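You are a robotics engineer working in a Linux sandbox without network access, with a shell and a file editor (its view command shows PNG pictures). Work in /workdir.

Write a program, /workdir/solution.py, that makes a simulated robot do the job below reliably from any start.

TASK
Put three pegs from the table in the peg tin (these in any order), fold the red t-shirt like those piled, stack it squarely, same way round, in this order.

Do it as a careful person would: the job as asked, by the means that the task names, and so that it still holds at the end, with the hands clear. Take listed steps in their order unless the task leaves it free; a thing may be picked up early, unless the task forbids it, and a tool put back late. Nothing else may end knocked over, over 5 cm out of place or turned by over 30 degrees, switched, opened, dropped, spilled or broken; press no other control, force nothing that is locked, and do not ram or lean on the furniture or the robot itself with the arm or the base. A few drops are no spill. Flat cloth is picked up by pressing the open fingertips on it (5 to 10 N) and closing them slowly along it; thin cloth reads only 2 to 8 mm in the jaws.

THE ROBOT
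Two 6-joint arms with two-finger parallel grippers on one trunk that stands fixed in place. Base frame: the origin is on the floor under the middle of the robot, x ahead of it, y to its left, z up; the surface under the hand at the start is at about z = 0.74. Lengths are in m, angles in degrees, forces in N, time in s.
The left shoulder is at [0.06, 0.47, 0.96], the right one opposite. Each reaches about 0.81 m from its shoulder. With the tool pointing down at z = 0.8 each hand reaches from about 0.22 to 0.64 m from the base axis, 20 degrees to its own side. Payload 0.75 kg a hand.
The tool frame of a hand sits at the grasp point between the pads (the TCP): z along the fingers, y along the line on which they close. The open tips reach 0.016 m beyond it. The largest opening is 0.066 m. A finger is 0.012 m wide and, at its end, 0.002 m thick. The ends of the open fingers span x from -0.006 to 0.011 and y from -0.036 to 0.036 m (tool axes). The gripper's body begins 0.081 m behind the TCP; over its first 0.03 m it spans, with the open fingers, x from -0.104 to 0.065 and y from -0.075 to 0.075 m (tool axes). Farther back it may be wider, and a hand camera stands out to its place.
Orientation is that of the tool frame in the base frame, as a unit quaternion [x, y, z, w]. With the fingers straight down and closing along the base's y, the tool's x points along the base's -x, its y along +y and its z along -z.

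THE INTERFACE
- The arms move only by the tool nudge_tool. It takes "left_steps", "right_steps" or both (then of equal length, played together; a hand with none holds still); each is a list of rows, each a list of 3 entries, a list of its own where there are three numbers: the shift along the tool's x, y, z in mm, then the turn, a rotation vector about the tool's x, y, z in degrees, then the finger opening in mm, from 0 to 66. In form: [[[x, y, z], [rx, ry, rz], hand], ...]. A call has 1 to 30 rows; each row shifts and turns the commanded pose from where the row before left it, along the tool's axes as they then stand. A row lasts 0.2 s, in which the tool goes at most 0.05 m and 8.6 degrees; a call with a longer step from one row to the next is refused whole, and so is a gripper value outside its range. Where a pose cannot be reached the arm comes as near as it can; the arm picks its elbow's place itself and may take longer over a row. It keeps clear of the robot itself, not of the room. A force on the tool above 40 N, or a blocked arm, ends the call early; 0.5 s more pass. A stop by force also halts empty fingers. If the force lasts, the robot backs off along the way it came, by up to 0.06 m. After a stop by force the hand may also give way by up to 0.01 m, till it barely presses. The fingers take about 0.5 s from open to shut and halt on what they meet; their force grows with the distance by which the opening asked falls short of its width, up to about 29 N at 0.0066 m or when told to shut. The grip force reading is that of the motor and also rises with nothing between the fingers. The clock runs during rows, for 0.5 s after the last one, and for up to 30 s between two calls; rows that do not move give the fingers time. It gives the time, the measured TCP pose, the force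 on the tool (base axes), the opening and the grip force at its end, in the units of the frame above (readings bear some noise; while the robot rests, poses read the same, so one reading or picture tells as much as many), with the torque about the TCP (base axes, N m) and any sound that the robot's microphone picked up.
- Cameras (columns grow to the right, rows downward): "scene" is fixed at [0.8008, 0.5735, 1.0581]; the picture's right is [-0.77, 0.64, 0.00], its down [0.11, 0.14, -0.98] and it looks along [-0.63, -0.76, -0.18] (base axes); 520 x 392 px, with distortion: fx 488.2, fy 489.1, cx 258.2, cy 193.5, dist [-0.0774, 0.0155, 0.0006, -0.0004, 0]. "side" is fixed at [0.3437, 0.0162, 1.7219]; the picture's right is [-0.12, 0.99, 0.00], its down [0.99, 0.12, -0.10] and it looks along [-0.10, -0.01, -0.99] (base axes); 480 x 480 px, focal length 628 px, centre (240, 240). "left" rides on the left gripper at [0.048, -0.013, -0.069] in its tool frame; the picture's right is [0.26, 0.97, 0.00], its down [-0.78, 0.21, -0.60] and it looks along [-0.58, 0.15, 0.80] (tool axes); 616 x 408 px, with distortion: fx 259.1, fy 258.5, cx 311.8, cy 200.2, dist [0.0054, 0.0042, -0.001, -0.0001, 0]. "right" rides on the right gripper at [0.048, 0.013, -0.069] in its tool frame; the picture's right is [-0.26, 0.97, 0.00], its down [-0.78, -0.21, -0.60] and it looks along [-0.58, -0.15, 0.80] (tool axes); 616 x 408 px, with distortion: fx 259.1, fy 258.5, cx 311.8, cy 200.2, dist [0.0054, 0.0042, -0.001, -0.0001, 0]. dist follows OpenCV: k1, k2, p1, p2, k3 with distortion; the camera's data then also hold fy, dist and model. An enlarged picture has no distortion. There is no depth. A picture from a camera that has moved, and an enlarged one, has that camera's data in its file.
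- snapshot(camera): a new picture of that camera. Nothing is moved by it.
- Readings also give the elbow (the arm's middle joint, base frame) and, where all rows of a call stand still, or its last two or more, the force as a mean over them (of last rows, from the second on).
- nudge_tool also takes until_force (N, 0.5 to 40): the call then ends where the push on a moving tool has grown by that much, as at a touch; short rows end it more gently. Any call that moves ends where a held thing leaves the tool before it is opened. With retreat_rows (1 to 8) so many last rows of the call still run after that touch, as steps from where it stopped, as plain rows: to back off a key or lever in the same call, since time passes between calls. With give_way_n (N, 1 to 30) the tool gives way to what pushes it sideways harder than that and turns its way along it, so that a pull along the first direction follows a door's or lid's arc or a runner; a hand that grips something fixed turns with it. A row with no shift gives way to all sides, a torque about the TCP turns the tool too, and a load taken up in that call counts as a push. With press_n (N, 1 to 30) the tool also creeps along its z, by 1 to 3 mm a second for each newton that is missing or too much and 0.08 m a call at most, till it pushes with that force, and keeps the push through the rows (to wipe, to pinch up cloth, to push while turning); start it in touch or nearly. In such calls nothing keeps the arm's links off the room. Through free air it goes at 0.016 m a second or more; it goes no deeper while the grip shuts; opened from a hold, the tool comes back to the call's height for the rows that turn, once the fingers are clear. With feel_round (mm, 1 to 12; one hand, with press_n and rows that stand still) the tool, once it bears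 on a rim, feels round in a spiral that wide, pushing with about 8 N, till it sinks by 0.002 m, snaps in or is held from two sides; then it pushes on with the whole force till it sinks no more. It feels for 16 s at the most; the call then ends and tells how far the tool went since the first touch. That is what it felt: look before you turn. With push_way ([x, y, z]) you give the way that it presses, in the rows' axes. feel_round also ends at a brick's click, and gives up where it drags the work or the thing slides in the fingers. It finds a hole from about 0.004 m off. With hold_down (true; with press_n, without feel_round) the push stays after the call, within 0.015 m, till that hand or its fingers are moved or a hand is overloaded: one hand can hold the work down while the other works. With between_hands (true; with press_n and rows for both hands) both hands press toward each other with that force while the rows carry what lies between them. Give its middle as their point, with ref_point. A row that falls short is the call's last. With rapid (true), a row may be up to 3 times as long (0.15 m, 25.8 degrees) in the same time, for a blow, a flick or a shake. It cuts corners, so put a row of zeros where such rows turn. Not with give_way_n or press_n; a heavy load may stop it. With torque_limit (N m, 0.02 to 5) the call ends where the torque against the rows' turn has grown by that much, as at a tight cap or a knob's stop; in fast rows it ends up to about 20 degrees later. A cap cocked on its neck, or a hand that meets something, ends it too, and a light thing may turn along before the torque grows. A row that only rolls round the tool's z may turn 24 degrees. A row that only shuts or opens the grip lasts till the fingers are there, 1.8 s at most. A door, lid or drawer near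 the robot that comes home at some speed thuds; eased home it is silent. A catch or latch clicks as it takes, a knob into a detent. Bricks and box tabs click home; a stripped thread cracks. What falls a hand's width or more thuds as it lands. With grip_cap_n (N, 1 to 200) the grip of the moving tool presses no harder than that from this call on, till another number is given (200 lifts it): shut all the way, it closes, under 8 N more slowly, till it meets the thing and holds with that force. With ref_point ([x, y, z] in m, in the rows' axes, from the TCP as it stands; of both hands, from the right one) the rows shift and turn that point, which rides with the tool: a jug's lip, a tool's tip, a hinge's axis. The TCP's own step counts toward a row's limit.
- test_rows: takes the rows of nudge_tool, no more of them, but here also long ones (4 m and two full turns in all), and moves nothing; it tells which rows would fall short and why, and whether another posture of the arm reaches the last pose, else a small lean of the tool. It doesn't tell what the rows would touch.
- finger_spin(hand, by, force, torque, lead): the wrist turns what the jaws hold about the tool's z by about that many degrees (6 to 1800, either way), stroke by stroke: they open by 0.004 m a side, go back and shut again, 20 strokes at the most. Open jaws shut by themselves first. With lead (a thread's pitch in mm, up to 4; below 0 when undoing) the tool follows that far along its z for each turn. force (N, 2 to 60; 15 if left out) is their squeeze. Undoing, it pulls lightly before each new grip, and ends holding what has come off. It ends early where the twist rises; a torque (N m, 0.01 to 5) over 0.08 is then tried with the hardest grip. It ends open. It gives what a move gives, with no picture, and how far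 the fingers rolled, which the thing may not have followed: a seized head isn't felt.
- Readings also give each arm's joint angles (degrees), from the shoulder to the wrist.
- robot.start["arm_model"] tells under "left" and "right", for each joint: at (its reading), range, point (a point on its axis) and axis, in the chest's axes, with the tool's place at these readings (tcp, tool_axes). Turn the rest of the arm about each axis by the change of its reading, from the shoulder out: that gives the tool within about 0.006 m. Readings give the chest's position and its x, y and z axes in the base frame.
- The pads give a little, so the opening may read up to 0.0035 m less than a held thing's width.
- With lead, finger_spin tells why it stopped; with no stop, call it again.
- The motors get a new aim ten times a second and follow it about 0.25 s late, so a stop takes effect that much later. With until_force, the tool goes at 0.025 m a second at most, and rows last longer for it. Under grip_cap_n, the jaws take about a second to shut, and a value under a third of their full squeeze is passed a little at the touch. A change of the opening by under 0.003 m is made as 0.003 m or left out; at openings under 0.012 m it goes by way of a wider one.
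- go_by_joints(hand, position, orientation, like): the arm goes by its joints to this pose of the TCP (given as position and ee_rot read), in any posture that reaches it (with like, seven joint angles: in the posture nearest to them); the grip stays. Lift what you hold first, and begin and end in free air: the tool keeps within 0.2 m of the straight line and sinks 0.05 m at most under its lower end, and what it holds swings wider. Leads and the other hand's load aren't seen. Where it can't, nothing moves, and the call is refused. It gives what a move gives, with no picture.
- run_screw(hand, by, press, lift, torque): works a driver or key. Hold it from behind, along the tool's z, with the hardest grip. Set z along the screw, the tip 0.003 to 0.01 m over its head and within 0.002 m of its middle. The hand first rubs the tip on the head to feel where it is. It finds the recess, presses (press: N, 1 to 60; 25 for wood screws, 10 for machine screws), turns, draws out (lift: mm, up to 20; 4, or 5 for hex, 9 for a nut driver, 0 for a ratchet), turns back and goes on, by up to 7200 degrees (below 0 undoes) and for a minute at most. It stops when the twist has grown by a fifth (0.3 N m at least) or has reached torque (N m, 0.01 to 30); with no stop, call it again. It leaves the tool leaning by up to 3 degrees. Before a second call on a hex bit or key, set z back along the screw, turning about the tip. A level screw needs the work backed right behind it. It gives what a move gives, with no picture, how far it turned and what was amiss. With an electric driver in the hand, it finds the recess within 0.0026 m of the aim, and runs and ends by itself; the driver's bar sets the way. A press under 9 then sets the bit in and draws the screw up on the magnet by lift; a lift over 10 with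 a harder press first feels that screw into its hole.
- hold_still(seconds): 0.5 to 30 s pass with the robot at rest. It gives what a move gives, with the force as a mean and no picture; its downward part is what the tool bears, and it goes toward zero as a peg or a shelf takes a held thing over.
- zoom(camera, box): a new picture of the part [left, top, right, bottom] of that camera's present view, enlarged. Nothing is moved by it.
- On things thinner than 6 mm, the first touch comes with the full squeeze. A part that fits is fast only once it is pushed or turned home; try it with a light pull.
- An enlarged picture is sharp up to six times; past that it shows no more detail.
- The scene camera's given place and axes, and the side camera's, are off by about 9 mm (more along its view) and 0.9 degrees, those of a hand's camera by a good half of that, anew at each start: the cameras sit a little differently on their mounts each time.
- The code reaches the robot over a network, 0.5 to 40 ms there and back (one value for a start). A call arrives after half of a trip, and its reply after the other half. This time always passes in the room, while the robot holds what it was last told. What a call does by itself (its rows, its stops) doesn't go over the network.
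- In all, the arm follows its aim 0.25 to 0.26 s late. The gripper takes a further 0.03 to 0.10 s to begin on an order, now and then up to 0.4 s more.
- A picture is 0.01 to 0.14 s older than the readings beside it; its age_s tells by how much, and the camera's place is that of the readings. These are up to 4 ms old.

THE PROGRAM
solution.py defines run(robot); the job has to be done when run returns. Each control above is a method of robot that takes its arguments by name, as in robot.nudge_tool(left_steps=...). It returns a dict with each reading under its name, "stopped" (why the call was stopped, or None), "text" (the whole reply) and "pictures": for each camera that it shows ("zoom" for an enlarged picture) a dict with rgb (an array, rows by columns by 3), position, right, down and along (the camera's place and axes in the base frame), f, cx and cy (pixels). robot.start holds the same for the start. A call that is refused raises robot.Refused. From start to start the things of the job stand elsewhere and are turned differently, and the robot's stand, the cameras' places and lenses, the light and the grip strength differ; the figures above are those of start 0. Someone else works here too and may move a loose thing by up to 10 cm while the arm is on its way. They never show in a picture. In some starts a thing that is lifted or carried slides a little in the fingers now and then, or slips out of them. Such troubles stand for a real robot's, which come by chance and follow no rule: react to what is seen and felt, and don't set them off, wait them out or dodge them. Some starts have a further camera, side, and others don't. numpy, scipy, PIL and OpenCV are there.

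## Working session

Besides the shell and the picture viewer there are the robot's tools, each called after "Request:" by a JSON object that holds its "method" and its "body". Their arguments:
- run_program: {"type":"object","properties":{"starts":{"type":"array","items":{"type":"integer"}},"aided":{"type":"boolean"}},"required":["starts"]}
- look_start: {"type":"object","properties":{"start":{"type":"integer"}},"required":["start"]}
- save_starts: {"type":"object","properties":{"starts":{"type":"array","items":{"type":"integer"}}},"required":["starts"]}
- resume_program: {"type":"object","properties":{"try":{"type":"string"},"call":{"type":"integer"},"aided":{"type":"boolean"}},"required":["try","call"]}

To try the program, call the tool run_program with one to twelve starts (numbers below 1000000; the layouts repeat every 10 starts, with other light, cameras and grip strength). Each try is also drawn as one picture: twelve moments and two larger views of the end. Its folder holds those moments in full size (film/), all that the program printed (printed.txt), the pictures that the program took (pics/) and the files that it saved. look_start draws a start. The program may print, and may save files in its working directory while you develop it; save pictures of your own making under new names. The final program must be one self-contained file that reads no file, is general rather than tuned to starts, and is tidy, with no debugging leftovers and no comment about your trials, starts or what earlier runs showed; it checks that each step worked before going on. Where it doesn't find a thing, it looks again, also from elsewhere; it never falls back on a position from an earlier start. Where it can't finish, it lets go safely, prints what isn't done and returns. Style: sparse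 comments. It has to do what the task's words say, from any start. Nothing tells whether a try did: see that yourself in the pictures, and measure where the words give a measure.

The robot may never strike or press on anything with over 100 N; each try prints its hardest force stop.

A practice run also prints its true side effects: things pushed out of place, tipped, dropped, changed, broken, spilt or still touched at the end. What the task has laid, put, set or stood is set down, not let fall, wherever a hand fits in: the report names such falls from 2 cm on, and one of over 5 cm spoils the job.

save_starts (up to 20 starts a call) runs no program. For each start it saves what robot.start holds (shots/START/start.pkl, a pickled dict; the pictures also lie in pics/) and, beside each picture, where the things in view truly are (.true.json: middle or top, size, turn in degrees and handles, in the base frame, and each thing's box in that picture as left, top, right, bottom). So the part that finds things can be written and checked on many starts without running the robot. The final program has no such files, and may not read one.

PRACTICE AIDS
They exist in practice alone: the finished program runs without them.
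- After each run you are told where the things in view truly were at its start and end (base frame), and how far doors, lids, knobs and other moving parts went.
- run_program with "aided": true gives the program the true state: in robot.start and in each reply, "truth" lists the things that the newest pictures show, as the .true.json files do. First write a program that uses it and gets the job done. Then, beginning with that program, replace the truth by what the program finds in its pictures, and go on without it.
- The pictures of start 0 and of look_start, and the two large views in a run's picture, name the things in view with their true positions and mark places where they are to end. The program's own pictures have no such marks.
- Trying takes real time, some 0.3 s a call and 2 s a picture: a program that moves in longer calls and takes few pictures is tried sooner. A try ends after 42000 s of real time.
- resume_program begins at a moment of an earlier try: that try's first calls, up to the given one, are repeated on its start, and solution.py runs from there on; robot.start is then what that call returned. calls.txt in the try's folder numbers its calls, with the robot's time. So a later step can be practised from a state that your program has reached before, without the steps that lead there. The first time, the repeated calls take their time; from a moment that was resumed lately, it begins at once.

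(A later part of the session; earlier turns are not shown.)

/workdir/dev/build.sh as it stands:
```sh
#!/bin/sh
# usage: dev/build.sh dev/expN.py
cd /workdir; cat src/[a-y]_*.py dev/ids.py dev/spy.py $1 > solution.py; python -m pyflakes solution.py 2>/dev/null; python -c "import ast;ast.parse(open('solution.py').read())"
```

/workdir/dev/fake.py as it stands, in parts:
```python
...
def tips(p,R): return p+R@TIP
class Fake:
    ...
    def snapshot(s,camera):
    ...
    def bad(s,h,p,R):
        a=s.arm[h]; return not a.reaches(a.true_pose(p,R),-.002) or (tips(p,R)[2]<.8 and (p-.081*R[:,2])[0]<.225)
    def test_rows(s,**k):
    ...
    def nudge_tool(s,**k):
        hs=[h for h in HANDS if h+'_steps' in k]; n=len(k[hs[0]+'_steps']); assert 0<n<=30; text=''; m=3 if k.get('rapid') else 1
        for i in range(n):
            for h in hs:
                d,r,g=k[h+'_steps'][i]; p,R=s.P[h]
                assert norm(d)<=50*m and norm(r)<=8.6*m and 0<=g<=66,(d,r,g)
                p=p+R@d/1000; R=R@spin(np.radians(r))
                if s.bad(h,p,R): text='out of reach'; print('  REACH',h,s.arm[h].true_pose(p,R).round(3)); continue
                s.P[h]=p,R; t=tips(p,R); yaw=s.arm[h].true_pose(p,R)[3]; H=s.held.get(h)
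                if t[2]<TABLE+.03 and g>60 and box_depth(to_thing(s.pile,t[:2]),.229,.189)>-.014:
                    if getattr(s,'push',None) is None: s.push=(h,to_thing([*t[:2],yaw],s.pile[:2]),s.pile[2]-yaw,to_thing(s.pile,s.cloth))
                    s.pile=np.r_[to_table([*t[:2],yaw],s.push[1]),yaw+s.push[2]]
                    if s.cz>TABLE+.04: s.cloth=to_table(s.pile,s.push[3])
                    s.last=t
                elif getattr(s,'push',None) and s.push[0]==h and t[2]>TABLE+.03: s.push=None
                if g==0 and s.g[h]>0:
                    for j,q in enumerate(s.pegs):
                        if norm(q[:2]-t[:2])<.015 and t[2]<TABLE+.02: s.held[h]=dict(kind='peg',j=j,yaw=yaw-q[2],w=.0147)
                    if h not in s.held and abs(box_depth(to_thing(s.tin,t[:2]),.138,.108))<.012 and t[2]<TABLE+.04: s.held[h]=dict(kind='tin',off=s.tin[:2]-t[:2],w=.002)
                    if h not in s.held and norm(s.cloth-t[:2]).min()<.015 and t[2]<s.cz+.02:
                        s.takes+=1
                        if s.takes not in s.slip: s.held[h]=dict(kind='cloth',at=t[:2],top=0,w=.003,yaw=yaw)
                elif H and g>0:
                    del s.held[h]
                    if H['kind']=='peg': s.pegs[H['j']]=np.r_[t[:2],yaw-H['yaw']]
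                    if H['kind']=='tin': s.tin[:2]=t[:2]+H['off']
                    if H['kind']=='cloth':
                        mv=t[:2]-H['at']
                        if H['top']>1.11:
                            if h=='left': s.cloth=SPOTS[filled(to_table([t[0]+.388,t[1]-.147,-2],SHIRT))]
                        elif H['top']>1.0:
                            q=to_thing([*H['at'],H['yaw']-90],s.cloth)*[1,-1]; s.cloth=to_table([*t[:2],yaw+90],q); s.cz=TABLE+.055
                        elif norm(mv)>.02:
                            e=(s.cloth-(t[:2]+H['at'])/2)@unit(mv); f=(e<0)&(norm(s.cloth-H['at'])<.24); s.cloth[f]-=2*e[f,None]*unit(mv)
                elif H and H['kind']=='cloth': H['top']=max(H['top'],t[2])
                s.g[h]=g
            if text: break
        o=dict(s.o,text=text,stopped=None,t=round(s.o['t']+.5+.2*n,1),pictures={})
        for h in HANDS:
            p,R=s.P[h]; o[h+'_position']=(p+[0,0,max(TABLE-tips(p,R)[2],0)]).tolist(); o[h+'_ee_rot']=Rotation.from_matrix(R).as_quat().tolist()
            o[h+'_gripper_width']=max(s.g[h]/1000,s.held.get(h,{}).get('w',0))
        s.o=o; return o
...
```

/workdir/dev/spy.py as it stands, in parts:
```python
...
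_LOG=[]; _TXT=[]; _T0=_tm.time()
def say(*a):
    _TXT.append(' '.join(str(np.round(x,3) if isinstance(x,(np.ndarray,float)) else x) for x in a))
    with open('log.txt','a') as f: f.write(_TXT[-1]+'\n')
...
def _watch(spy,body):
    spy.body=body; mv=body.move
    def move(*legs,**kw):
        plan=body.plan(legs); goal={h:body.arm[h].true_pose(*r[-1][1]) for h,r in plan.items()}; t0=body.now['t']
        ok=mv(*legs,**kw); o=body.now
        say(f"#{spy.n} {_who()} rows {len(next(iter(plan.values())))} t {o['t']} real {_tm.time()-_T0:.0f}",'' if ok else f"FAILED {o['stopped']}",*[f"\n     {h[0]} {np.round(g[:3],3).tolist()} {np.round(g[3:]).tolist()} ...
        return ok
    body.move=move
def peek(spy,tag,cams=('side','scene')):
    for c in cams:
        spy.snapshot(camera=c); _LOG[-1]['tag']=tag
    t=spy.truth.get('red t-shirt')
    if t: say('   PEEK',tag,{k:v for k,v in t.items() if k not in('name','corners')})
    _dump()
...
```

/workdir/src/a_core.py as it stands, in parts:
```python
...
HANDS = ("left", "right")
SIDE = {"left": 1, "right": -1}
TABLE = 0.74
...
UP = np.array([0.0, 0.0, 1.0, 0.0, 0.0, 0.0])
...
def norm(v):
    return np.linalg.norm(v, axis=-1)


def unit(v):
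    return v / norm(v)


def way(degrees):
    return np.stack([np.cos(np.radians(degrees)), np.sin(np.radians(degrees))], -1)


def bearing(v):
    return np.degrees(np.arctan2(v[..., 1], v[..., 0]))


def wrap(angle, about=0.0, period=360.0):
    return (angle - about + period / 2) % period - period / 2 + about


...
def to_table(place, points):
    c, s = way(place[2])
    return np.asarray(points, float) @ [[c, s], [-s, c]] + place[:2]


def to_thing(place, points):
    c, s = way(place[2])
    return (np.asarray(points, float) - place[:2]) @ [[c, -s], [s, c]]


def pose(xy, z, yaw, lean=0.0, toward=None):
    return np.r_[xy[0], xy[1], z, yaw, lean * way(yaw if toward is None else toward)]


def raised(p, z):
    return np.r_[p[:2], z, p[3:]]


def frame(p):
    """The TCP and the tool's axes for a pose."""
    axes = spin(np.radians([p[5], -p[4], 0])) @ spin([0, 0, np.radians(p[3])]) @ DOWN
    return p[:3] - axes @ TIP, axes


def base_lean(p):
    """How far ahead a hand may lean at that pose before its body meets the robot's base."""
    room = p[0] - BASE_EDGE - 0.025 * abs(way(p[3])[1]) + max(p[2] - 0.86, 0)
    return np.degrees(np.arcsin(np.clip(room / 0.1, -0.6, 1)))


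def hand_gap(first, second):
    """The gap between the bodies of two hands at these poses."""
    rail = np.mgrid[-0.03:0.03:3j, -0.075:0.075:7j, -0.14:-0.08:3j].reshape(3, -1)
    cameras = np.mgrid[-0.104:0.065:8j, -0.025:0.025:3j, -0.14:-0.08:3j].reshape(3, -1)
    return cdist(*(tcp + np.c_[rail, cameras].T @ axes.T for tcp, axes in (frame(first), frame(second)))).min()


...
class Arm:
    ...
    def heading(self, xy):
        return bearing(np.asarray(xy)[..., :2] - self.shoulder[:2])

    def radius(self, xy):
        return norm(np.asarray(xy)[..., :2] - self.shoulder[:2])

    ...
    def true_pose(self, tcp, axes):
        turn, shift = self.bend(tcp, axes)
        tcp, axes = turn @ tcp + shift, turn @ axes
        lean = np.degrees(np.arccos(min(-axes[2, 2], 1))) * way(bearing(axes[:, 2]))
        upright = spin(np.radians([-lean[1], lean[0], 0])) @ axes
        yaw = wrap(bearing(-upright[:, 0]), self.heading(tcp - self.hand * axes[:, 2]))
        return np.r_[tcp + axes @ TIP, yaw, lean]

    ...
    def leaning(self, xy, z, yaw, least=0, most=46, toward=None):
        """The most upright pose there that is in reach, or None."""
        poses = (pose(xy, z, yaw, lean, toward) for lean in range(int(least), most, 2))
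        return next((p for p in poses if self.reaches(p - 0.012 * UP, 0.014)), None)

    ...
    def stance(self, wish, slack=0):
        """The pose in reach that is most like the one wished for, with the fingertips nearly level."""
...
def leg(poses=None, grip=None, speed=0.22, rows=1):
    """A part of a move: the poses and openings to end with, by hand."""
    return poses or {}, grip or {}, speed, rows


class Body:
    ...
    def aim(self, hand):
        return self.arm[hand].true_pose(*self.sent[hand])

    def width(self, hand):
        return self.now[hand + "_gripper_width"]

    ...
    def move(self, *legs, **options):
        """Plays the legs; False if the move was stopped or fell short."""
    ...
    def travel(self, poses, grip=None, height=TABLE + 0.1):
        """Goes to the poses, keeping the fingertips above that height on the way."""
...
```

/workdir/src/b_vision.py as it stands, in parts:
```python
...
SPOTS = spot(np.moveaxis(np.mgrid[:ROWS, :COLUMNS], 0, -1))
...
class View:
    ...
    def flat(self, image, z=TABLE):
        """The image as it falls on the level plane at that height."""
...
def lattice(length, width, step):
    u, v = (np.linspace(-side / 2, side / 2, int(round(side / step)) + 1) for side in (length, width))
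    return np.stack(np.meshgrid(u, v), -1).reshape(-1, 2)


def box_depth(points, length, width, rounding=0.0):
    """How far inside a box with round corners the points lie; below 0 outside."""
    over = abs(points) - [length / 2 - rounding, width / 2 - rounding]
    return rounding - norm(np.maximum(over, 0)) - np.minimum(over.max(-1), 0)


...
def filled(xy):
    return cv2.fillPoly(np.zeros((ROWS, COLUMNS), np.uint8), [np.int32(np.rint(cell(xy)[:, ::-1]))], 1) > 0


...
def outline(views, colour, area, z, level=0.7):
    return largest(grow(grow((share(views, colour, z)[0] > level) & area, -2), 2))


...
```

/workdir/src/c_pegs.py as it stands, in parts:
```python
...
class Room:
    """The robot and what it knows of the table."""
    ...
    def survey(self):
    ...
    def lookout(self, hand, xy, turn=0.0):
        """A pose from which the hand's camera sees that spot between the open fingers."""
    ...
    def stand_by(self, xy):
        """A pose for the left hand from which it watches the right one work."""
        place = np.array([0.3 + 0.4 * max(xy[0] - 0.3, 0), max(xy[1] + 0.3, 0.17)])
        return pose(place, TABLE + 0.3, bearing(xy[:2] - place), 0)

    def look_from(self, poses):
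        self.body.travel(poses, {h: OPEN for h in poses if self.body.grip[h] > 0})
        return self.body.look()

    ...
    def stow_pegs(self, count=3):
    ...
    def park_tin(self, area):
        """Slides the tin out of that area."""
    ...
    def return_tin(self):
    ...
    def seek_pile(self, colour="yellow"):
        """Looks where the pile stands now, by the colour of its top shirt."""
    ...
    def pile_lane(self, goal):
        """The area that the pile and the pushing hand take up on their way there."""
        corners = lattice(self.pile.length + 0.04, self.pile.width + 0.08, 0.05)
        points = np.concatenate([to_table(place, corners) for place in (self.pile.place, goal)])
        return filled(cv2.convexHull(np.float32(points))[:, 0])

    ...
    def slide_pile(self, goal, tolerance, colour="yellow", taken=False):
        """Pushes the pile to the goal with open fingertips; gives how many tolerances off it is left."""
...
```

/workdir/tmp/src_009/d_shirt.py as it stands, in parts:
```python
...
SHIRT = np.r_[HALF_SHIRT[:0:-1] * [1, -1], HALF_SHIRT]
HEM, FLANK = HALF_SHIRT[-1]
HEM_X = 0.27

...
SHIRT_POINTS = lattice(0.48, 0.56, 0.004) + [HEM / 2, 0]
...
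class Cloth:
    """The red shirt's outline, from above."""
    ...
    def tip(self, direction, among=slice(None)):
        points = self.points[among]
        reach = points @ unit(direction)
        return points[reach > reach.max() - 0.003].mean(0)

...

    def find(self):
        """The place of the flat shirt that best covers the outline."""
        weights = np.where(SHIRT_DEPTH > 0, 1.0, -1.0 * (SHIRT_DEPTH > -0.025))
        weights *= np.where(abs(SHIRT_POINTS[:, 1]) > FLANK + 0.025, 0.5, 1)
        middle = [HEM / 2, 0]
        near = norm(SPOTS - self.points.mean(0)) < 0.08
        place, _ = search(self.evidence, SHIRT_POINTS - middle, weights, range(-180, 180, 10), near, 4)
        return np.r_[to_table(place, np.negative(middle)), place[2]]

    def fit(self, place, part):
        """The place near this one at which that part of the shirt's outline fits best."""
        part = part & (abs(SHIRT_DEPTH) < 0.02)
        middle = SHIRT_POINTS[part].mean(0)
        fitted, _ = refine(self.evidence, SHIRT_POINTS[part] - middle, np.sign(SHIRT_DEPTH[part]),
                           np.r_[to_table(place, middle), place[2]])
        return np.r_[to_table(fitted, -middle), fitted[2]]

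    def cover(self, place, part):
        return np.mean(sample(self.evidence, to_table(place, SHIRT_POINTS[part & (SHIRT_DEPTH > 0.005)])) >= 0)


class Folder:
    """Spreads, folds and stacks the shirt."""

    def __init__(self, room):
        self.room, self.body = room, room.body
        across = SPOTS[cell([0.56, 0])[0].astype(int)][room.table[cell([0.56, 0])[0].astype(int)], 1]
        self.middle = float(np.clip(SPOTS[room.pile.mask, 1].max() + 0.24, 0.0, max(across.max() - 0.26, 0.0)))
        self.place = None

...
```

```bash
cd /workdir; python - <<'E'
p='/workdir/src/d_shirt.py'; s=open(p).read()
s=s[:s.index('class Folder')].replace('HEM_X = 0.27','COLLAR_X = 0.235')
s=s.replace('''    def find(self):
        """The place of the flat shirt that best covers the outline."""''','''    def find(self, angles=range(-180, 180, 10)):
        """The place of the flat shirt that best covers the outline."""''').replace("weights, range(-180, 180, 10), near, 4)","weights, angles, near, 4)")
s+='''def dip(p, opening):
    """How far the lowest corner of the fingertips lies under the pose."""
    across, along, _ = frame(p)[1][2]
    return (0.0085 * abs(across) + opening / 2 * abs(along)) * UP


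def shifted(p, xy, up=0.0):
    return p + np.r_[xy[0], xy[1], up, 0, 0, 0]


class Folder:
    """Spreads, folds and stacks the shirt."""

    def __init__(self, room):
        self.room, self.body = room, room.body
        self.middle = min(0.02, SPOTS[room.table, 1].max() - 0.25)
        self.length, self.width = room.pile.length + 0.007, room.pile.width + 0.006
        self.place = None

    def area(self):
        half = np.array([(0.2, 0.26), (0.66, 0.26), (0.74, 0.18)])
        return filled(np.r_[half, half[::-1] * [1, -1]] + [0, self.middle])

    def see(self, z=TABLE + 0.004, level=0.55):
        views = []
        for x, height, lean in ((0.27, 1.07, -8), (0.4, 1.04, -8)):
            views += self.room.look_from({h: pose((x, self.middle + 0.14 * SIDE[h]), height, 0, lean) for h in HANDS})
        return Cloth(views, self.room.table, z, level)

    def see_heap(self):
        room, views = self.room, []
        middle = self.see().points.mean(0)
        for turn in (0, -50):
            views += room.look_from({"left": pose(middle + 0.02 * way(turn), TABLE + 0.29, turn - 20, -20),
                "right": pose((middle[0] + 0.002 * turn, middle[1] - 0.32), TABLE + 0.28, 80 + turn / 3, 0)})
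        return Cloth(views, room.table, TABLE + 0.006, 0.85)

    # ------------------------------------------------------------ taking hold and letting go

    def holds(self, hands=HANDS):
        return all(0.0008 < self.body.width(h) < 0.03 for h in hands)

    def stances(self, wishes, slack=0):
        """Poses like those wished for that are in reach and keep the hands apart."""
        middle = np.mean([p[:2] for p in wishes.values()], 0) + 1e-6
        for apart in range(0, 48, 6):
            poses = {h: self.body.arm[h].stance(p + np.r_[0, 0, 0, 0, apart * unit(middle - p[:2])], slack)
                     for h, p in wishes.items()}
            if len(poses) < 2 or hand_gap(*poses.values()) > 0.035:
                break
        return poses

    def take(self, edges, bite, opening, slack=0, yaws=None, hover=0.035):
        """Pinches up the edges, each a point and the way into the cloth; gives the poses held in, or None."""
        body = self.body
        yaws = yaws or {h: wrap(bearing(inward) + 90, body.arm[h].heading(edge), 180)
                        for h, (edge, inward) in edges.items()}
        poses = self.stances({h: pose(edge + (bite - opening / 2) * inward, TABLE, yaws[h])
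                              for h, (edge, inward) in edges.items()}, slack)
        starts, held = {}, {}
        for h, (edge, inward) in edges.items():
            closing = way(poses[h][3] + 90) * (way(poses[h][3] + 90) @ inward) * opening / 2
            starts[h] = np.r_[edge + bite * inward - closing, poses[h][2:]] + dip(poses[h], opening)
            held[h] = np.r_[edge + bite * inward - (1 - V.get('creep', 0.8)) * closing, poses[h][2:]] + dip(poses[h], 0)
        if not body.travel({h: p + hover * UP for h, p in starts.items()},
                           dict.fromkeys(edges, 1000 * opening), TABLE + hover + 0.07):
            return None
        lag = {h: body.lag(h) for h in edges}
        press = {h: lag[h] - 0.0047 * (body.arm[h].radius(p) / 0.37) ** 1.3 * UP for h, p in starts.items()}
        body.move(leg({h: p + lag[h] + 0.01 * UP for h, p in starts.items()}, speed=0.12),
                  leg({h: p + press[h] for h, p in starts.items()}, speed=0.045))
        close(edges, 'down')
        for _ in range(2):
            if body.move(leg({h: p + press[h] for h, p in held.items()}, dict.fromkeys(edges, 0), rows=4),
                         leg({h: p + press[h] + 0.004 * UP for h, p in held.items()}, rows=2)):
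                break
        close(edges, 'shut')
        if self.holds(edges):
            return held
        self.let_go(dict.fromkeys(edges, (0, 0)))
        return None

    def let_go(self, onward, opening=22):
        """Opens the hands and draws them on and up, so that what they held falls flat."""
        body = self.body
        here = {h: body.aim(h) for h in onward}
        for _ in range(2):
            if body.move(leg({h: p + 0.004 * UP for h, p in here.items()}, dict.fromkeys(onward, opening), rows=2),
                         leg({h: shifted(p, onward[h], 0.014) for h, p in here.items()}, speed=0.07, rows=2),
                         leg({h: shifted(p, onward[h], 0.085) for h, p in here.items()})):
                break
        close(onward, 'free')

    def put_down(self, poses, onward):
        body = self.body
        body.move(leg({h: p + dip(p, 0) + body.lag(h) for h, p in poses.items()}, speed=0.08))
        close(poses, 'land')
        held = self.holds(poses)
        self.let_go(onward)
        return held

    # ------------------------------------------------------------ spreading

    def line(self, place, span, z, yaws, least=0):
        """Poses for both hands, that far apart across the place."""
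        spots = {h: to_table(place, [0, SIDE[h] * span / 2]) for h in HANDS}
        return {h: self.body.arm[h].leaning(xy, z, yaws[h], least, 90, self.body.arm[h].heading(xy))
                for h, xy in spots.items()}

    def swap(self, cloth):
        """Lays the heap's two near corners one behind the other, where each hand reaches both."""
        body = self.body
        corners = cloth.corners()
        corners = corners[np.argsort(corners[:, 0])[:2]]
        corners = dict(zip(HANDS, corners[np.argsort(-corners[:, 1])]))
        edges = {h: (p, unit(cloth.points.mean(0) - p)) for h, p in corners.items()}
        held = self.take(edges, 0.025, 0.045, 60, {h: body.arm[h].heading(p) for h, p in corners.items()}, 0.06)
        if held is None:
            return None
        spots = {"left": np.array([0.275, -0.01]), "right": np.array([0.5, -0.01])}
        ends = self.stances({h: pose(spots[h], TABLE + 0.008, {"left": -20, "right": 50}[h]) for h in HANDS})
        back, lift = V['back'], V['lift']
        body.move(leg({h: p + 0.07 * UP for h, p in held.items()}, speed=0.15),
                  leg({h: shifted(p, (0, -back), lift) for h, p in ends.items()}),
                  leg({h: shifted(p, (0, -back), 0.05) for h, p in ends.items()}, speed=0.15),
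                  leg({h: p + 0.012 * UP for h, p in ends.items()}, speed=0.12))
        self.put_down(ends, dict.fromkeys(HANDS, (0, 0)))
        return spots

    def take_swapped(self, cloth, spots):
        edges = {}
        for h, was, outward in (("left", "right", way(-55)), ("right", "left", way(-125))):
            edges[h] = cloth.tip(outward, norm(cloth.points - spots[was]) < 0.08), -outward
        say('SWAPPED', edges)
        held = self.take(edges, 0.022, 0.036, 40, {"left": -115, "right": -35})
        if held:
            self.body.move(leg({h: p + 0.07 * UP for h, p in held.items()}, speed=0.15),
                           leg(self.line(np.array([0.4, self.middle, -45]), 0.24, 0.98, {"left": -65, "right": 0})))
        return held

    def lay(self, length, span, end, sign, drag, yaws):
        """Hangs the shirt from the hands and lays it out toward that x, away from the robot if sign is 1."""
        def at(x, height):
            return self.line(np.array([x, self.middle, 0]), span, TABLE + height, yaws)

        def on_slope(height):
            return at(end - sign * (height - 0.025 + (drag + 0.025) * min(1, (height - 0.025) / 0.15)), height)

        body, start = self.body, end - sign * (length + drag)
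        here = np.mean([body.aim(h)[:3] for h in HANDS], 0)
        lifted = here[0] + np.clip(start - here[0], -0.22, 0.22)
        body.move(leg(at((here[0] + lifted) / 2, max(0.2, here[2] - TABLE + 0.05))), leg(at(lifted, length + 0.06)),
                  leg(at(start, length + 0.06)), leg(at(start, length + 0.03), rows=3))
        mark('hung')
        body.move(*[leg(on_slope(height)) for height in (length - 0.03, 0.175, 0.1, 0.05, 0.025)])
        return self.put_down(at(end, 0.008), {h: (0.022 * sign, 0.008 * SIDE[h]) for h in HANDS})

    def locate(self, cloth, angle):
        """The shirt's place, from the middle of its collar and of its hem."""
        u, v = SHIRT_POINTS.T
        rough = cloth.find(range(angle - 40, angle + 41, 10))
        collar = cloth.fit(rough, (u > -0.07) & (abs(v) < 0.13))
        hem = cloth.fit(rough, u < -0.24)
        self.place = place = np.r_[collar[:2], wrap(bearing(collar[:2] - to_table(hem, [HEM, 0])), angle)]
        say('LOCATE', rough, collar, hem, place, 'len', norm(collar[:2] - to_table(hem, [HEM, 0])), 'band', cloth.cover(place, abs(v) < 0.1), 'all', cloth.cover(place, v < 1), cloth.face_up)

    def side_of(self, hand):
        """The sign of that hand's side across the shirt."""
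        return SIDE[hand] * np.sign(way(self.place[2])[0])

    def spread_by_shoulders(self, cloth):
        u, v = to_thing(self.place, cloth.points).T
        edges, at = {}, V['shoulder']
        for h in HANDS:
            side = self.side_of(h)
            among = abs(v - side * at) < 0.006
            edges[h] = to_table(self.place, [u[among].max(), side * at]), -way(self.place[2] + 20 * side)
        held = self.take(edges, 0.016, 0.03, 40)
        if held is None:
            return False
        span = norm((held["left"] - held["right"])[:2]) + 0.003
        self.body.move(leg({h: p + 0.05 * UP for h, p in held.items()}, speed=0.15))
        yaws = {h: -SIDE[h] * 70 for h in HANDS}
        return self.lay(0.35, span, COLLAR_X + 0.048, -1, 0.05, yaws)

    def spread_by_hem(self, cloth):
        edges = {}
        for h in HANDS:
            outward = way(self.place[2] + 135 * self.side_of(h))
            edges[h] = cloth.tip(outward, to_thing(self.place, cloth.points)[:, 0] < -0.28), -outward
        held = self.take(edges, 0.02, 0.032, 20)
        if held is None:
            return False
        self.body.move(leg({h: p + 0.05 * UP for h, p in held.items()}, speed=0.15))
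        return self.lay(0.39, 0.284, COLLAR_X + 0.388, 1, V['hemdrag'], {h: -SIDE[h] * 45 for h in HANDS})

    # ------------------------------------------------------------ folding

    def fold(self, edges, crease, normal, height, bite, opening, slack=0, yaws=None):
        """Takes the edges and lays them over the crease, a point on it and the way across it."""
        body = self.body
        held = self.take(edges, bite, opening, slack) or self.take(edges, bite + 0.01, opening + 0.012, slack)
        if held is None:
            return False
        half = {h: (crease - p[:2]) @ normal for h, p in held.items()}
        ends = self.stances({h: pose(p[:2] + 2 * half[h] * normal, TABLE + height, yaws[h] if yaws else p[3])
                             for h, p in held.items()})

        def at(t, trail):
            rise = {h: min((1 - abs(2 * t - 1)) * half[h] + 0.014, V['apex'] * half[h] + 0.004) + V['over'] * (0.3 < t < 0.7) for h in held}
            return leg({h: raised(p + t * (ends[h] - p), max(TABLE + rise[h], ends[h][2] * (t > 0.5)) + trail + dip(ends[h], 0)[2])
                        for h, p in held.items()}, speed=0.15, rows=2)

        body.move(at(0.02, 0.016), at(0.2, 0.016), at(0.42, 0.016))
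        close(edges, 'apex')
        body.move(at(0.6, 0.008), at(0.8, 0), at(1, 0.008))
        return self.put_down(ends, dict.fromkeys(edges, V['sweep'] * normal))

    def fold_side(self, cloth, hand, part):
        """Folds in what lies farthest out on that hand's side; False if little does."""
        side, half = self.side_of(hand), self.width / 2 + 0.004
        along, out = way(self.place[2]), side * way(self.place[2] + 90)
        u, v = to_thing(self.place, cloth.points).T
        if part == "sleeve":
            edge, height = cloth.tip(out + 0.2 * along, u > -0.23), 0.016
        elif part == "hem":
            edge, height = cloth.tip(out, abs(u - u[side * v > half + 0.02].min(initial=0) - V['up']) < 0.004 + (side * v < 0)), 0.014
        else:
            edge, height = cloth.tip(out), 0.018
        flap = (edge - self.place[:2]) @ out - half
        say('SIDE', hand, part, to_thing(self.place, edge), flap)
        if flap < 0.025:
            return False
        bite = min(V['bite'], flap / 2)
        self.fold({hand: (edge, -out)}, self.place[:2] + half * out, -out, height, bite, V['opening'], 10)
        return True

    def ends(self, cloth, sign, inset):
        """Two points on the collar's (1) or the other (-1) end of the outline, with the way in."""
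        u, v = to_thing(self.place, cloth.points).T
        end = (sign * u > (sign * u).max() - 0.075) & (sign * u < (sign * u).max() - 0.03)
        edges = {}
        for h in HANDS:
            side = self.side_of(h)
            at = side * (np.percentile(side * v[end], 99) - inset)
            edges[h] = (to_table(self.place, [sign * (sign * u[abs(v - at) < 0.008]).max(), at]),
                        -sign * way(self.place[2]))
        return edges

    def fold_hem(self, cloth):
        u, _ = to_thing(self.place, cloth.points).T
        crease = to_table(self.place, [u.max() - self.length - 0.006, 0])
        say('HEM', u.min(), u.max())
        return self.fold(self.ends(cloth, -1, 0.018), crease, way(self.place[2]), 0.026, 0.025, 0.04, 50,
                         {h: -SIDE[h] * 90 for h in HANDS})

    # ------------------------------------------------------------ stacking

    def over_pile(self, held, u, height, least=26):
        pile = self.room.pile
        span = norm((held["left"] - held["right"])[:2]) + 0.002
        place = np.r_[to_table(pile.place, [u, 0]), pile.place[2]]
        poses = self.line(place, span, pile.z + height, dict.fromkeys(HANDS, pile.place[2] - 90), least)
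        poses["right"][4:] = 12 * way(pile.place[2] + 90)
        return poses

    def stack(self, cloth):
        body, pile = self.body, self.room.pile
        u, _ = to_thing(self.place, cloth.points).T
        edges, bite = self.ends(cloth, -1, 0.02), V['foldbite']
        length = u.max() - np.mean([to_thing(self.place, p)[0] for p, _ in edges.values()])
        say('PACKET', length, edges)
        held = self.take(edges, bite, bite + 0.02, 0, dict.fromkeys(HANDS, self.place[2] - 270), 0.05)
        if held is None:
            return False
        hang, end, drag = length - bite, bite - length / 2, V['drag']
        along = way(self.place[2])
        body.move(*[leg({h: shifted(p, ahead * along, up) for h, p in held.items()}, speed=0.15)
                    for ahead, up in ((0.01, 0.05), (0.08, 0.16), (0.1, hang + 0.085))],
                  leg(self.over_pile(held, end + hang + drag, hang + 0.045), speed=0.18),
                  leg(self.over_pile(held, end + hang + drag, hang + 0.02), rows=2))
        mark('hanging', 1)
        body.move(*[leg(self.over_pile(held, end + t * (hang + drag), t * hang + up), speed=0.15)
                    for t, up in ((0.9, 0), (0.5, 0), (0.2, 0.008), (0, 0.03))])
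        return self.put_down(self.over_pile(held, end, 0.018), dict.fromkeys(HANDS, -0.025 * way(pile.place[2])))

    def stack_strip(self, cloth):
        body, pile = self.body, self.room.pile
        u, _ = to_thing(self.place, cloth.points).T
        held = self.take(self.ends(cloth, 1, 0.018), 0.026, 0.04, 20, dict.fromkeys(HANDS, self.place[2] - 270), 0.04)
        if held is None:
            return False
        grip = np.mean([to_thing(self.place, p[:2])[0] for p in held.values()])
        hang, drag = grip - u.min(), V['drag']
        near, end = -self.length / 2, self.length / 2 - (u.max() - grip)
        chest = end - near
        hem = near + hang - chest - 0.016
        say('STRIP', hang, chest, hem)
        along = way(self.place[2])
        body.move(*[leg({h: shifted(p, -ahead * along, up) for h, p in held.items()}, speed=0.2)
                    for ahead, up in ((0.02, 0.05), (0.16, 0.24), (0.2, hang + 0.085))],
                  leg(self.over_pile(held, hem + drag, hang + 0.045), speed=0.18),
                  leg(self.over_pile(held, hem + drag, hang + 0.02), rows=2))
        mark('hanging', 1)
        body.move(leg(self.over_pile(held, hem + drag - 0.03, hang - 0.03), speed=0.15),
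                  leg(self.over_pile(held, near - 0.008, chest + 0.016), speed=0.15))
        mark('turn', 1)
        body.move(*[leg(self.over_pile(held, end - t * chest, t * chest + up), speed=0.15)
                    for t, up in ((0.8, 0.02), (0.2, 0.024), (0, 0.042))])
        return self.put_down(self.over_pile(held, end, 0.028), dict.fromkeys(HANDS, 0.025 * way(pile.place[2])))
'''
open(p,'w').write(s)
E
cat > dev/exp11.py <<'E'
V={}
def experiment(spy,S):
    global mark,close
    V.update(back=.03,lift=.12,seq='D2',shoulder=.135,hemdrag=.015,apex=.9,over=0,sweep=.03,bite=.015,opening=.028,creep=.8,up=.018,y=2,drag=.025,foldbite=.028)
    V.update({0:dict(seq='D3',y=5),
      1:dict(seq='B2',back=0,over=.02),
      2:dict(seq='D2',y=5,over=.02,bite=.022,opening=.04,shoulder=.115),
      3:dict(seq='B3',back=0,lift=.07,sweep=0.012),
      4:dict(seq='D3',over=.02,back=.05,bite=.02,opening=.034,creep=0),
      5:dict(seq='B2',y=5,lift=.2,shoulder=.15),
      6:dict(seq='D2',back=0,lift=.2,bite=.022,opening=.04,up=.03,drag=.04),
      7:dict(seq='D3',y=5,over=.035,hemdrag=.03,up=.03,drag=.01),
      8:dict(seq='B3',y=5,back=.05,bite=.02,opening=.03,creep=.4,over=.01),
      9:dict(seq='D2',back=0,lift=.07,over=.035,foldbite=.02,drag=.01),
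      10:dict(seq='D1',lift=.2,back=.05,over=.02,bite=.012,opening=.022,foldbite=.035),
      11:dict(seq='D2',y=5,back=-.02,over=.01,creep=0,bite=.018,opening=.036,sweep=.04)}[S])
    say(V)
    room=Room(spy); body=room.body; _watch(spy,body); stage=['']
    def close(hands,tag):
        for h in hands: spy.snapshot(camera=h); _LOG[-1]['close']=(stage[0],tag)
    def mark(tag,hands=0):
        if hands: close(HANDS,tag)
        peek(spy,stage[0]+tag)
    room.survey()
    say('pile',room.pile.place,room.pile.length,room.pile.width,room.pile.z,'tin',room.tin,'pegs',*room.pegs)
    say('stowed',room.stow_pegs())
    f=Folder(room); home=room.pile.place
    goal=np.array([.372,f.middle-.222,8]); tol=np.array([.02,.008,8])
    room.park_tin(f.area()|room.pile_lane(goal))
    over=(SPOTS[room.pile.mask,1].max()-(f.middle-.255))
    if over>0: room.seek_pile(); say('away',room.slide_pile(home+np.r_[(over+.02)*way(home[2]-90),0],np.array([.03,.008,10])))
    def see(tag,fn=f.see,**kw):
        n=len(_LOG); c=fn(**kw)
        for e in _LOG[n:]: e['tag']=tag
        peek(spy,tag); stage[0]=tag+'>'; return c
    for _ in range(3):
        spots=f.swap(see('heap',f.see_heap))
        if spots: break
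    else: return
    for _ in range(3):
        if f.take_swapped(see('swapped'),spots): break
    else: return
    yaws={'left':-35,'right':35}; seq=V['seq']
    if seq[0]=='D': say('lay',f.lay(.39,.284,COLLAR_X+(.388 if seq=='D1' else .41),1,.02,yaws))
    else: say('lay',f.lay(.39,.284,.275,-1,.02,yaws))
    c=see('spread1'); f.locate(c,180*(seq[0]=='D')); u,v=SHIRT_POINTS.T
    if c.cover(f.place,abs(v)<.1)<.7: say('not flat'); return
    if seq[1]!='1' or c.cover(f.place,abs(v)<.14)<.93:
        say('shoulders',f.spread_by_shoulders(c) or f.spread_by_shoulders(see('again'))); c=see('spread2'); f.locate(c,180)
    if seq[1]=='3' or c.cover(f.place,abs(v)<.1)<.9:
        say('hem',f.spread_by_hem(c) or f.spread_by_hem(see('again'))); c=see('spread3'); f.locate(c,180)
    if c.cover(f.place,abs(v)<.1)<.85: say('not flat'); return
    for h in HANDS:
        for part in ('sleeve','hem','rest'):
            if f.fold_side(c,h,part):
                c=see(h[0]+part); say('collar',c.fit(f.place,(u>-.05)&(abs(v)<.08)))
    if V['y']==2: say('hemfold',f.fold_hem(c)); c=see('packet',z=TABLE+.01,level=.7)
    room.seek_pile(); say('there',room.slide_pile(goal,tol,taken=c.mask))
    stage[0]='stack>'
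    say('stack',f.stack(c) if V['y']==2 else f.stack_strip(c))
    def final(tag):
        n=len(_LOG); p=room.pile.place
        for turn in (-35,35): room.look_from({'right':room.lookout('right',p,turn),'left':room.stand_by(p)})
        room.look_from({'right':pose(p[:2]+[.02,.02],TABLE+.31,0,-18)})
        for e in _LOG[n:]: e['tag']=tag
        peek(spy,tag)
    final('stacked')
    say('back',room.slide_pile(home,np.array([.012,.012,6]),'red')); say('tin',room.return_tin()); final('stacked2')
E
python - <<'E'
p='/workdir/dev/fake.py'; s=open(p).read()
a=s.index("                    if H['kind']=='cloth':"); b=s.index("                elif H and H['kind']=='cloth'")
s=s[:a]+'''                    if H['kind']=='cloth':
                        mv=t[:2]-H['at']; o=tips(*s.P[HANDS[h=='left']]); mid=(t+o)/2; two=H['two']
                        if t[1]<-.08 and mid[1]<-.12 and two:
                            s.cloth=to_table(s.pile,lattice(.225,.185,.002)); s.cz=TABLE+.055
                        elif H['top']>1.11:
                            if h=='left':
                                far=mid[0]>.45; sh=abs(t[1]-o[1])<.2815 or abs(t[1]-o[1])>.287
                                s.cloth=SPOTS[filled(to_table([mid[0]-.388,mid[1],182] if far else [mid[0]-.048,mid[1],178] if sh else [mid[0]+.388,mid[1],-2],SHIRT))]
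                        elif two and abs(t[0]-o[0])>.15:
                            s.cloth=SPOTS[filled(np.array([[.265,-.02],[.51,-.02],[.45,.22],[.32,.22]]))]
                        elif norm(mv)>.02:
                            e=(s.cloth-(t[:2]+H['at'])/2)@unit(mv); f=(e<0)&(norm(s.cloth-H['at'])<.2); s.cloth[f]-=2*e[f,None]*unit(mv)
'''+s[b:]
s=s.replace("top=0,w=.003,yaw=yaw)","top=0,w=.003,yaw=yaw,two=len(hs)==2)")
s=s.replace("            if text: break\n","""            if text: break
            gap=hand_gap(*[s.arm[h].true_pose(*s.P[h]) for h in HANDS])
            if gap<.028: print('  GAP',round(gap,3),*[s.arm[h].true_pose(*s.P[h]).round(2) for h in HANDS])
""")
s=s.replace("if t[2]<TABLE+.03 and g>60 and box_depth(to_thing(s.pile,t[:2]),.229,.189)>-.014:","if t[2]<TABLE+.03 and g>60 and box_depth(to_thing(s.pile,t[:2]),.229,.189)>-.0095:")
s=s.replace("if getattr(s,'push',None) is None: s.push=(h,to_thing([*t[:2],yaw],s.pile[:2]),s.pile[2]-yaw,to_thing(s.pile,s.cloth))","if getattr(s,'push',None) is None: s.push=(h,to_thing([*t[:2],yaw],s.pile[:2]+(box_depth(to_thing(s.pile,t[:2]),.229,.189)+.009)*way(wrap(s.pile[2],bearing(s.pile[:2]-t[:2]),90))),s.pile[2]-yaw,to_thing(s.pile,s.cloth))")
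s=s.replace("(tips(p,R)[2]<.8 and (p-.081*R[:,2])[0]<.225)","(lambda q:q[4]>base_lean(q)+4)(a.true_pose(p,R))")
open(p,'w').write(s)
E
dev/build.sh dev/exp11.py; (timeout 500 python dev/fake.py 0,1 > tmp/f0.txt 2>&1 &  timeout 500 python dev/fake.py 4,3 > tmp/f1.txt 2>&1; wait); cat tmp/f0.txt tmp/f1.txt | cut -c1-200 | head -60
```

```text
  GAP 0.01 [  0.37   0.18   0.92 -51.05   4.08  -0.31] [ 3.800e-01 -2.000e-02  9.100e-01  5.797e+01  4.810e+00  7.100e+00]
  GAP 0.013 [  0.36   0.18   0.89 -47.26   4.22  -2.22] [4.00e-01 1.00e-02 8.90e-01 5.69e+01 5.77e+00 8.51e+00]
  GAP 0.019 [  0.35   0.19   0.87 -43.48   4.35  -4.13] [4.100e-01 5.000e-02 8.700e-01 5.583e+01 6.730e+00 9.930e+00]
  GAP 0.017 [  0.35   0.19   0.84 -43.48   4.35  -4.13] [4.100e-01 5.000e-02 8.400e-01 5.583e+01 6.170e+00 9.110e+00]
  GAP 0.015 [  0.35   0.19   0.8  -43.48   4.35  -4.13] [4.100e-01 5.000e-02 8.000e-01 5.583e+01 5.610e+00 8.280e+00]
  GAP 0.015 [  0.35   0.19   0.78 -43.48   4.35  -4.13] [4.100e-01 5.000e-02 7.800e-01 5.583e+01 5.610e+00 8.280e+00]
  GAP 0.015 [  0.35   0.19   0.77 -43.48   4.35  -4.13] [4.100e-01 5.000e-02 7.700e-01 5.583e+01 5.610e+00 8.280e+00]
  GAP 0.015 [  0.35   0.19   0.75 -43.48   4.35  -4.13] [4.100e-01 5.000e-02 7.500e-01 5.583e+01 5.610e+00 8.280e+00]
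  GAP 0.014 [  0.35   0.19   0.75 -43.48   4.35  -4.13] [4.100e-01 5.000e-02 7.400e-01 5.583e+01 5.610e+00 8.280e+00]
  GAP 0.014 [  0.35   0.19   0.74 -43.48   4.35  -4.13] [4.100e-01 5.000e-02 7.400e-01 5.583e+01 5.610e+00 8.280e+00]
  GAP 0.014 [  0.35   0.19   0.74 -43.48   4.35  -4.13] [4.100e-01 5.000e-02 7.300e-01 5.583e+01 5.610e+00 8.280e+00]
  GAP 0.013 [  0.35   0.2    0.74 -43.48   4.35  -4.13] [4.100e-01 5.000e-02 7.300e-01 5.583e+01 5.600e+00 8.280e+00]
  GAP 0.012 [  0.35   0.2    0.74 -43.48   4.35  -4.13] [4.100e-01 5.000e-02 7.300e-01 5.583e+01 5.590e+00 8.290e+00]
  GAP 0.011 [  0.35   0.2    0.74 -43.48   4.35  -4.13] [4.100e-01 5.000e-02 7.300e-01 5.583e+01 5.580e+00 8.300e+00]
  GAP 0.011 [  0.35   0.2    0.74 -43.48   4.35  -4.13] [4.000e-01 5.000e-02 7.300e-01 5.583e+01 5.570e+00 8.300e+00]
  GAP 0.011 [  0.35   0.2    0.74 -43.48   4.35  -4.13] [4.000e-01 5.000e-02 7.300e-01 5.583e+01 5.570e+00 8.300e+00]
  GAP 0.011 [  0.35   0.2    0.74 -43.48   4.35  -4.13] [4.000e-01 5.000e-02 7.400e-01 5.583e+01 5.570e+00 8.300e+00]
  GAP 0.011 [  0.35   0.2    0.76 -43.48   4.35  -4.13] [4.000e-01 5.000e-02 7.600e-01 5.583e+01 5.570e+00 8.300e+00]
  GAP 0.011 [  0.35   0.2    0.79 -43.48   4.35  -4.13] [4.000e-01 5.000e-02 7.900e-01 5.583e+01 5.570e+00 8.300e+00]
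  GAP 0.012 [  0.35   0.2    0.81 -43.48   4.35  -4.13] [4.000e-01 5.000e-02 8.100e-01 5.583e+01 5.570e+00 8.300e+00]
  GAP 0.011 [  0.34   0.16   0.82 -39.56   5.51  -4.12] [4.200e-01 4.000e-02 8.200e-01 5.486e+01 6.250e+00 8.840e+00]
  GAP 0.006 [  0.33   0.12   0.83 -35.65   6.66  -4.12] [4.400e-01 2.000e-02 8.300e-01 5.389e+01 6.930e+00 9.370e+00]
  GAP 0.012 [  0.31   0.08   0.84 -31.74   7.82  -4.12] [4.500e-01 1.000e-02 8.400e-01 5.291e+01 7.610e+00 9.900e+00]
  GAP 0.006 [  0.3    0.04   0.85 -27.82   8.97  -4.11] [ 4.700e-01 -1.000e-02  8.500e-01  5.194e+01  8.290e+00  1.043e+01]
  GAP 0.016 [  0.29  -0.     0.86 -23.91  10.12  -4.11] [ 4.800e-01 -2.000e-02  8.600e-01  5.097e+01  8.960e+00  1.096e+01]
  GAP 0.025 [ 2.70e-01  1.00e-02  8.60e-01 -1.75e+01  8.87e+00 -3.59e+00] [ 4.700e-01 -2.000e-02  8.600e-01  4.375e+01  7.440e+00  1.005e+01]
  GAP 0.016 [  0.27   0.03   0.89 -15.     6.46  -3.08] [ 0.44 -0.04  0.89 37.5   5.23  8.62]
  GAP 0.012 [  0.27   0.05   0.92 -12.5    4.05  -2.57] [ 0.41 -0.05  0.92 31.25  3.03  7.18]
0 sim 308.0 real 58 cloth [-0.113 -0.093] [0.113 0.093] pegs in 3
  GAP 0.023 [  0.35   0.22   0.87 -40.76   4.55  -3.92] [2.800e-01 6.000e-02 8.700e-01 7.719e+01 3.990e+00 1.755e+01]
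  GAP 0.022 [  0.35   0.22   0.84 -40.76   4.55  -3.92] [2.800e-01 6.000e-02 8.400e-01 7.719e+01 3.990e+00 1.755e+01]
  GAP 0.022 [  0.35   0.22   0.8  -40.76   4.55  -3.92] [2.800e-01 6.000e-02 8.000e-01 7.719e+01 3.990e+00 1.755e+01]
  GAP 0.022 [  0.35   0.22   0.78 -40.76   4.55  -3.92] [2.800e-01 6.000e-02 7.900e-01 7.719e+01 3.990e+00 1.755e+01]
  GAP 0.022 [  0.35   0.22   0.77 -40.76   4.55  -3.92] [2.800e-01 6.000e-02 7.700e-01 7.719e+01 3.990e+00 1.755e+01]
  GAP 0.022 [  0.35   0.22   0.75 -40.76   4.55  -3.92] [2.800e-01 6.000e-02 7.500e-01 7.719e+01 3.990e+00 1.755e+01]
  GAP 0.022 [  0.35   0.22   0.75 -40.76   4.55  -3.92] [2.800e-01 6.000e-02 7.500e-01 7.719e+01 3.990e+00 1.755e+01]
  GAP 0.023 [  0.35   0.22   0.74 -40.76   4.55  -3.92] [2.800e-01 6.000e-02 7.400e-01 7.719e+01 3.990e+00 1.755e+01]
  GAP 0.023 [  0.35   0.22   0.74 -40.76   4.55  -3.92] [2.800e-01 6.000e-02 7.300e-01 7.719e+01 3.990e+00 1.755e+01]
  GAP 0.02 [  0.35   0.22   0.74 -40.76   4.55  -3.92] [2.800e-01 6.000e-02 7.300e-01 7.719e+01 3.990e+00 1.755e+01]
  GAP 0.017 [  0.35   0.21   0.74 -40.76   4.55  -3.92] [2.900e-01 6.000e-02 7.300e-01 7.719e+01 3.990e+00 1.755e+01]
  GAP 0.013 [  0.34   0.21   0.74 -40.76   4.55  -3.92] [2.900e-01 6.000e-02 7.300e-01 7.719e+01 3.990e+00 1.755e+01]
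  GAP 0.011 [  0.34   0.21   0.74 -40.76   4.55  -3.92] [2.900e-01 6.000e-02 7.300e-01 7.719e+01 3.990e+00 1.755e+01]
  GAP 0.011 [  0.34   0.21   0.74 -40.76   4.55  -3.92] [2.900e-01 6.000e-02 7.400e-01 7.719e+01 3.990e+00 1.755e+01]
  GAP 0.011 [  0.34   0.21   0.74 -40.76   4.55  -3.92] [2.900e-01 6.000e-02 7.400e-01 7.719e+01 3.990e+00 1.755e+01]
  GAP 0.011 [  0.34   0.21   0.76 -40.76   4.55  -3.92] [2.900e-01 6.000e-02 7.600e-01 7.719e+01 3.990e+00 1.755e+01]
  GAP 0.01 [  0.34   0.21   0.79 -40.76   4.55  -3.92] [2.900e-01 6.000e-02 7.900e-01 7.719e+01 3.990e+00 1.755e+01]
  GAP 0.01 [  0.34   0.21   0.81 -40.76   4.55  -3.92] [2.900e-01 6.000e-02 8.100e-01 7.719e+01 3.990e+00 1.755e+01]
  GAP 0.011 [  0.33   0.17   0.82 -37.3    5.67  -3.95] [3.300e-01 5.000e-02 8.200e-01 7.266e+01 4.930e+00 1.654e+01]
  GAP 0.005 [  0.32   0.14   0.83 -33.84   6.79  -3.98] [3.600e-01 4.000e-02 8.300e-01 6.813e+01 5.870e+00 1.553e+01]
  GAP 0.003 [  0.31   0.1    0.84 -30.38   7.91  -4.01] [4.000e-01 3.000e-02 8.400e-01 6.360e+01 6.820e+00 1.452e+01]
  GAP 0.008 [  0.3    0.06   0.85 -26.92   9.03  -4.04] [4.300e-01 1.000e-02 8.500e-01 5.906e+01 7.760e+00 1.351e+01]
  GAP 0.006 [  0.29   0.03   0.86 -23.46  10.16  -4.07] [ 0.47  0.    0.86 54.53  8.7  12.5 ]
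  GAP 0.025 [ 2.70e-01  1.00e-02  8.60e-01 -1.75e+01  8.87e+00 -3.59e+00] [ 4.700e-01 -2.000e-02  8.600e-01  4.375e+01  7.440e+00  1.005e+01]
  GAP 0.016 [  0.27   0.03   0.89 -15.     6.46  -3.08] [ 0.44 -0.04  0.89 37.5   5.23  8.62]
  GAP 0.012 [  0.27   0.05   0.92 -12.5    4.05  -2.57] [ 0.41 -0.05  0.92 31.25  3.03  7.18]
  REACH left [  0.249  -0.139   0.853 -83.993  -4.738 -24.518]
  REACH left [  0.249  -0.139   0.853 -83.993  -4.738 -24.518]
1 sim 329.3 real 60 cloth [-0.113 -0.093] [0.113 0.093] pegs in 3
  GAP 0.028 [  0.4    0.17   0.94 -54.04   2.25   3.56] [ 4.000e-01 -4.000e-02  9.300e-01  5.792e+01  6.060e+00  8.310e+00]
  GAP 0.01 [  0.39   0.18   0.92 -50.05   1.5    2.38] [ 4.100e-01 -1.000e-02  9.100e-01  5.657e+01  7.580e+00  1.039e+01]
```

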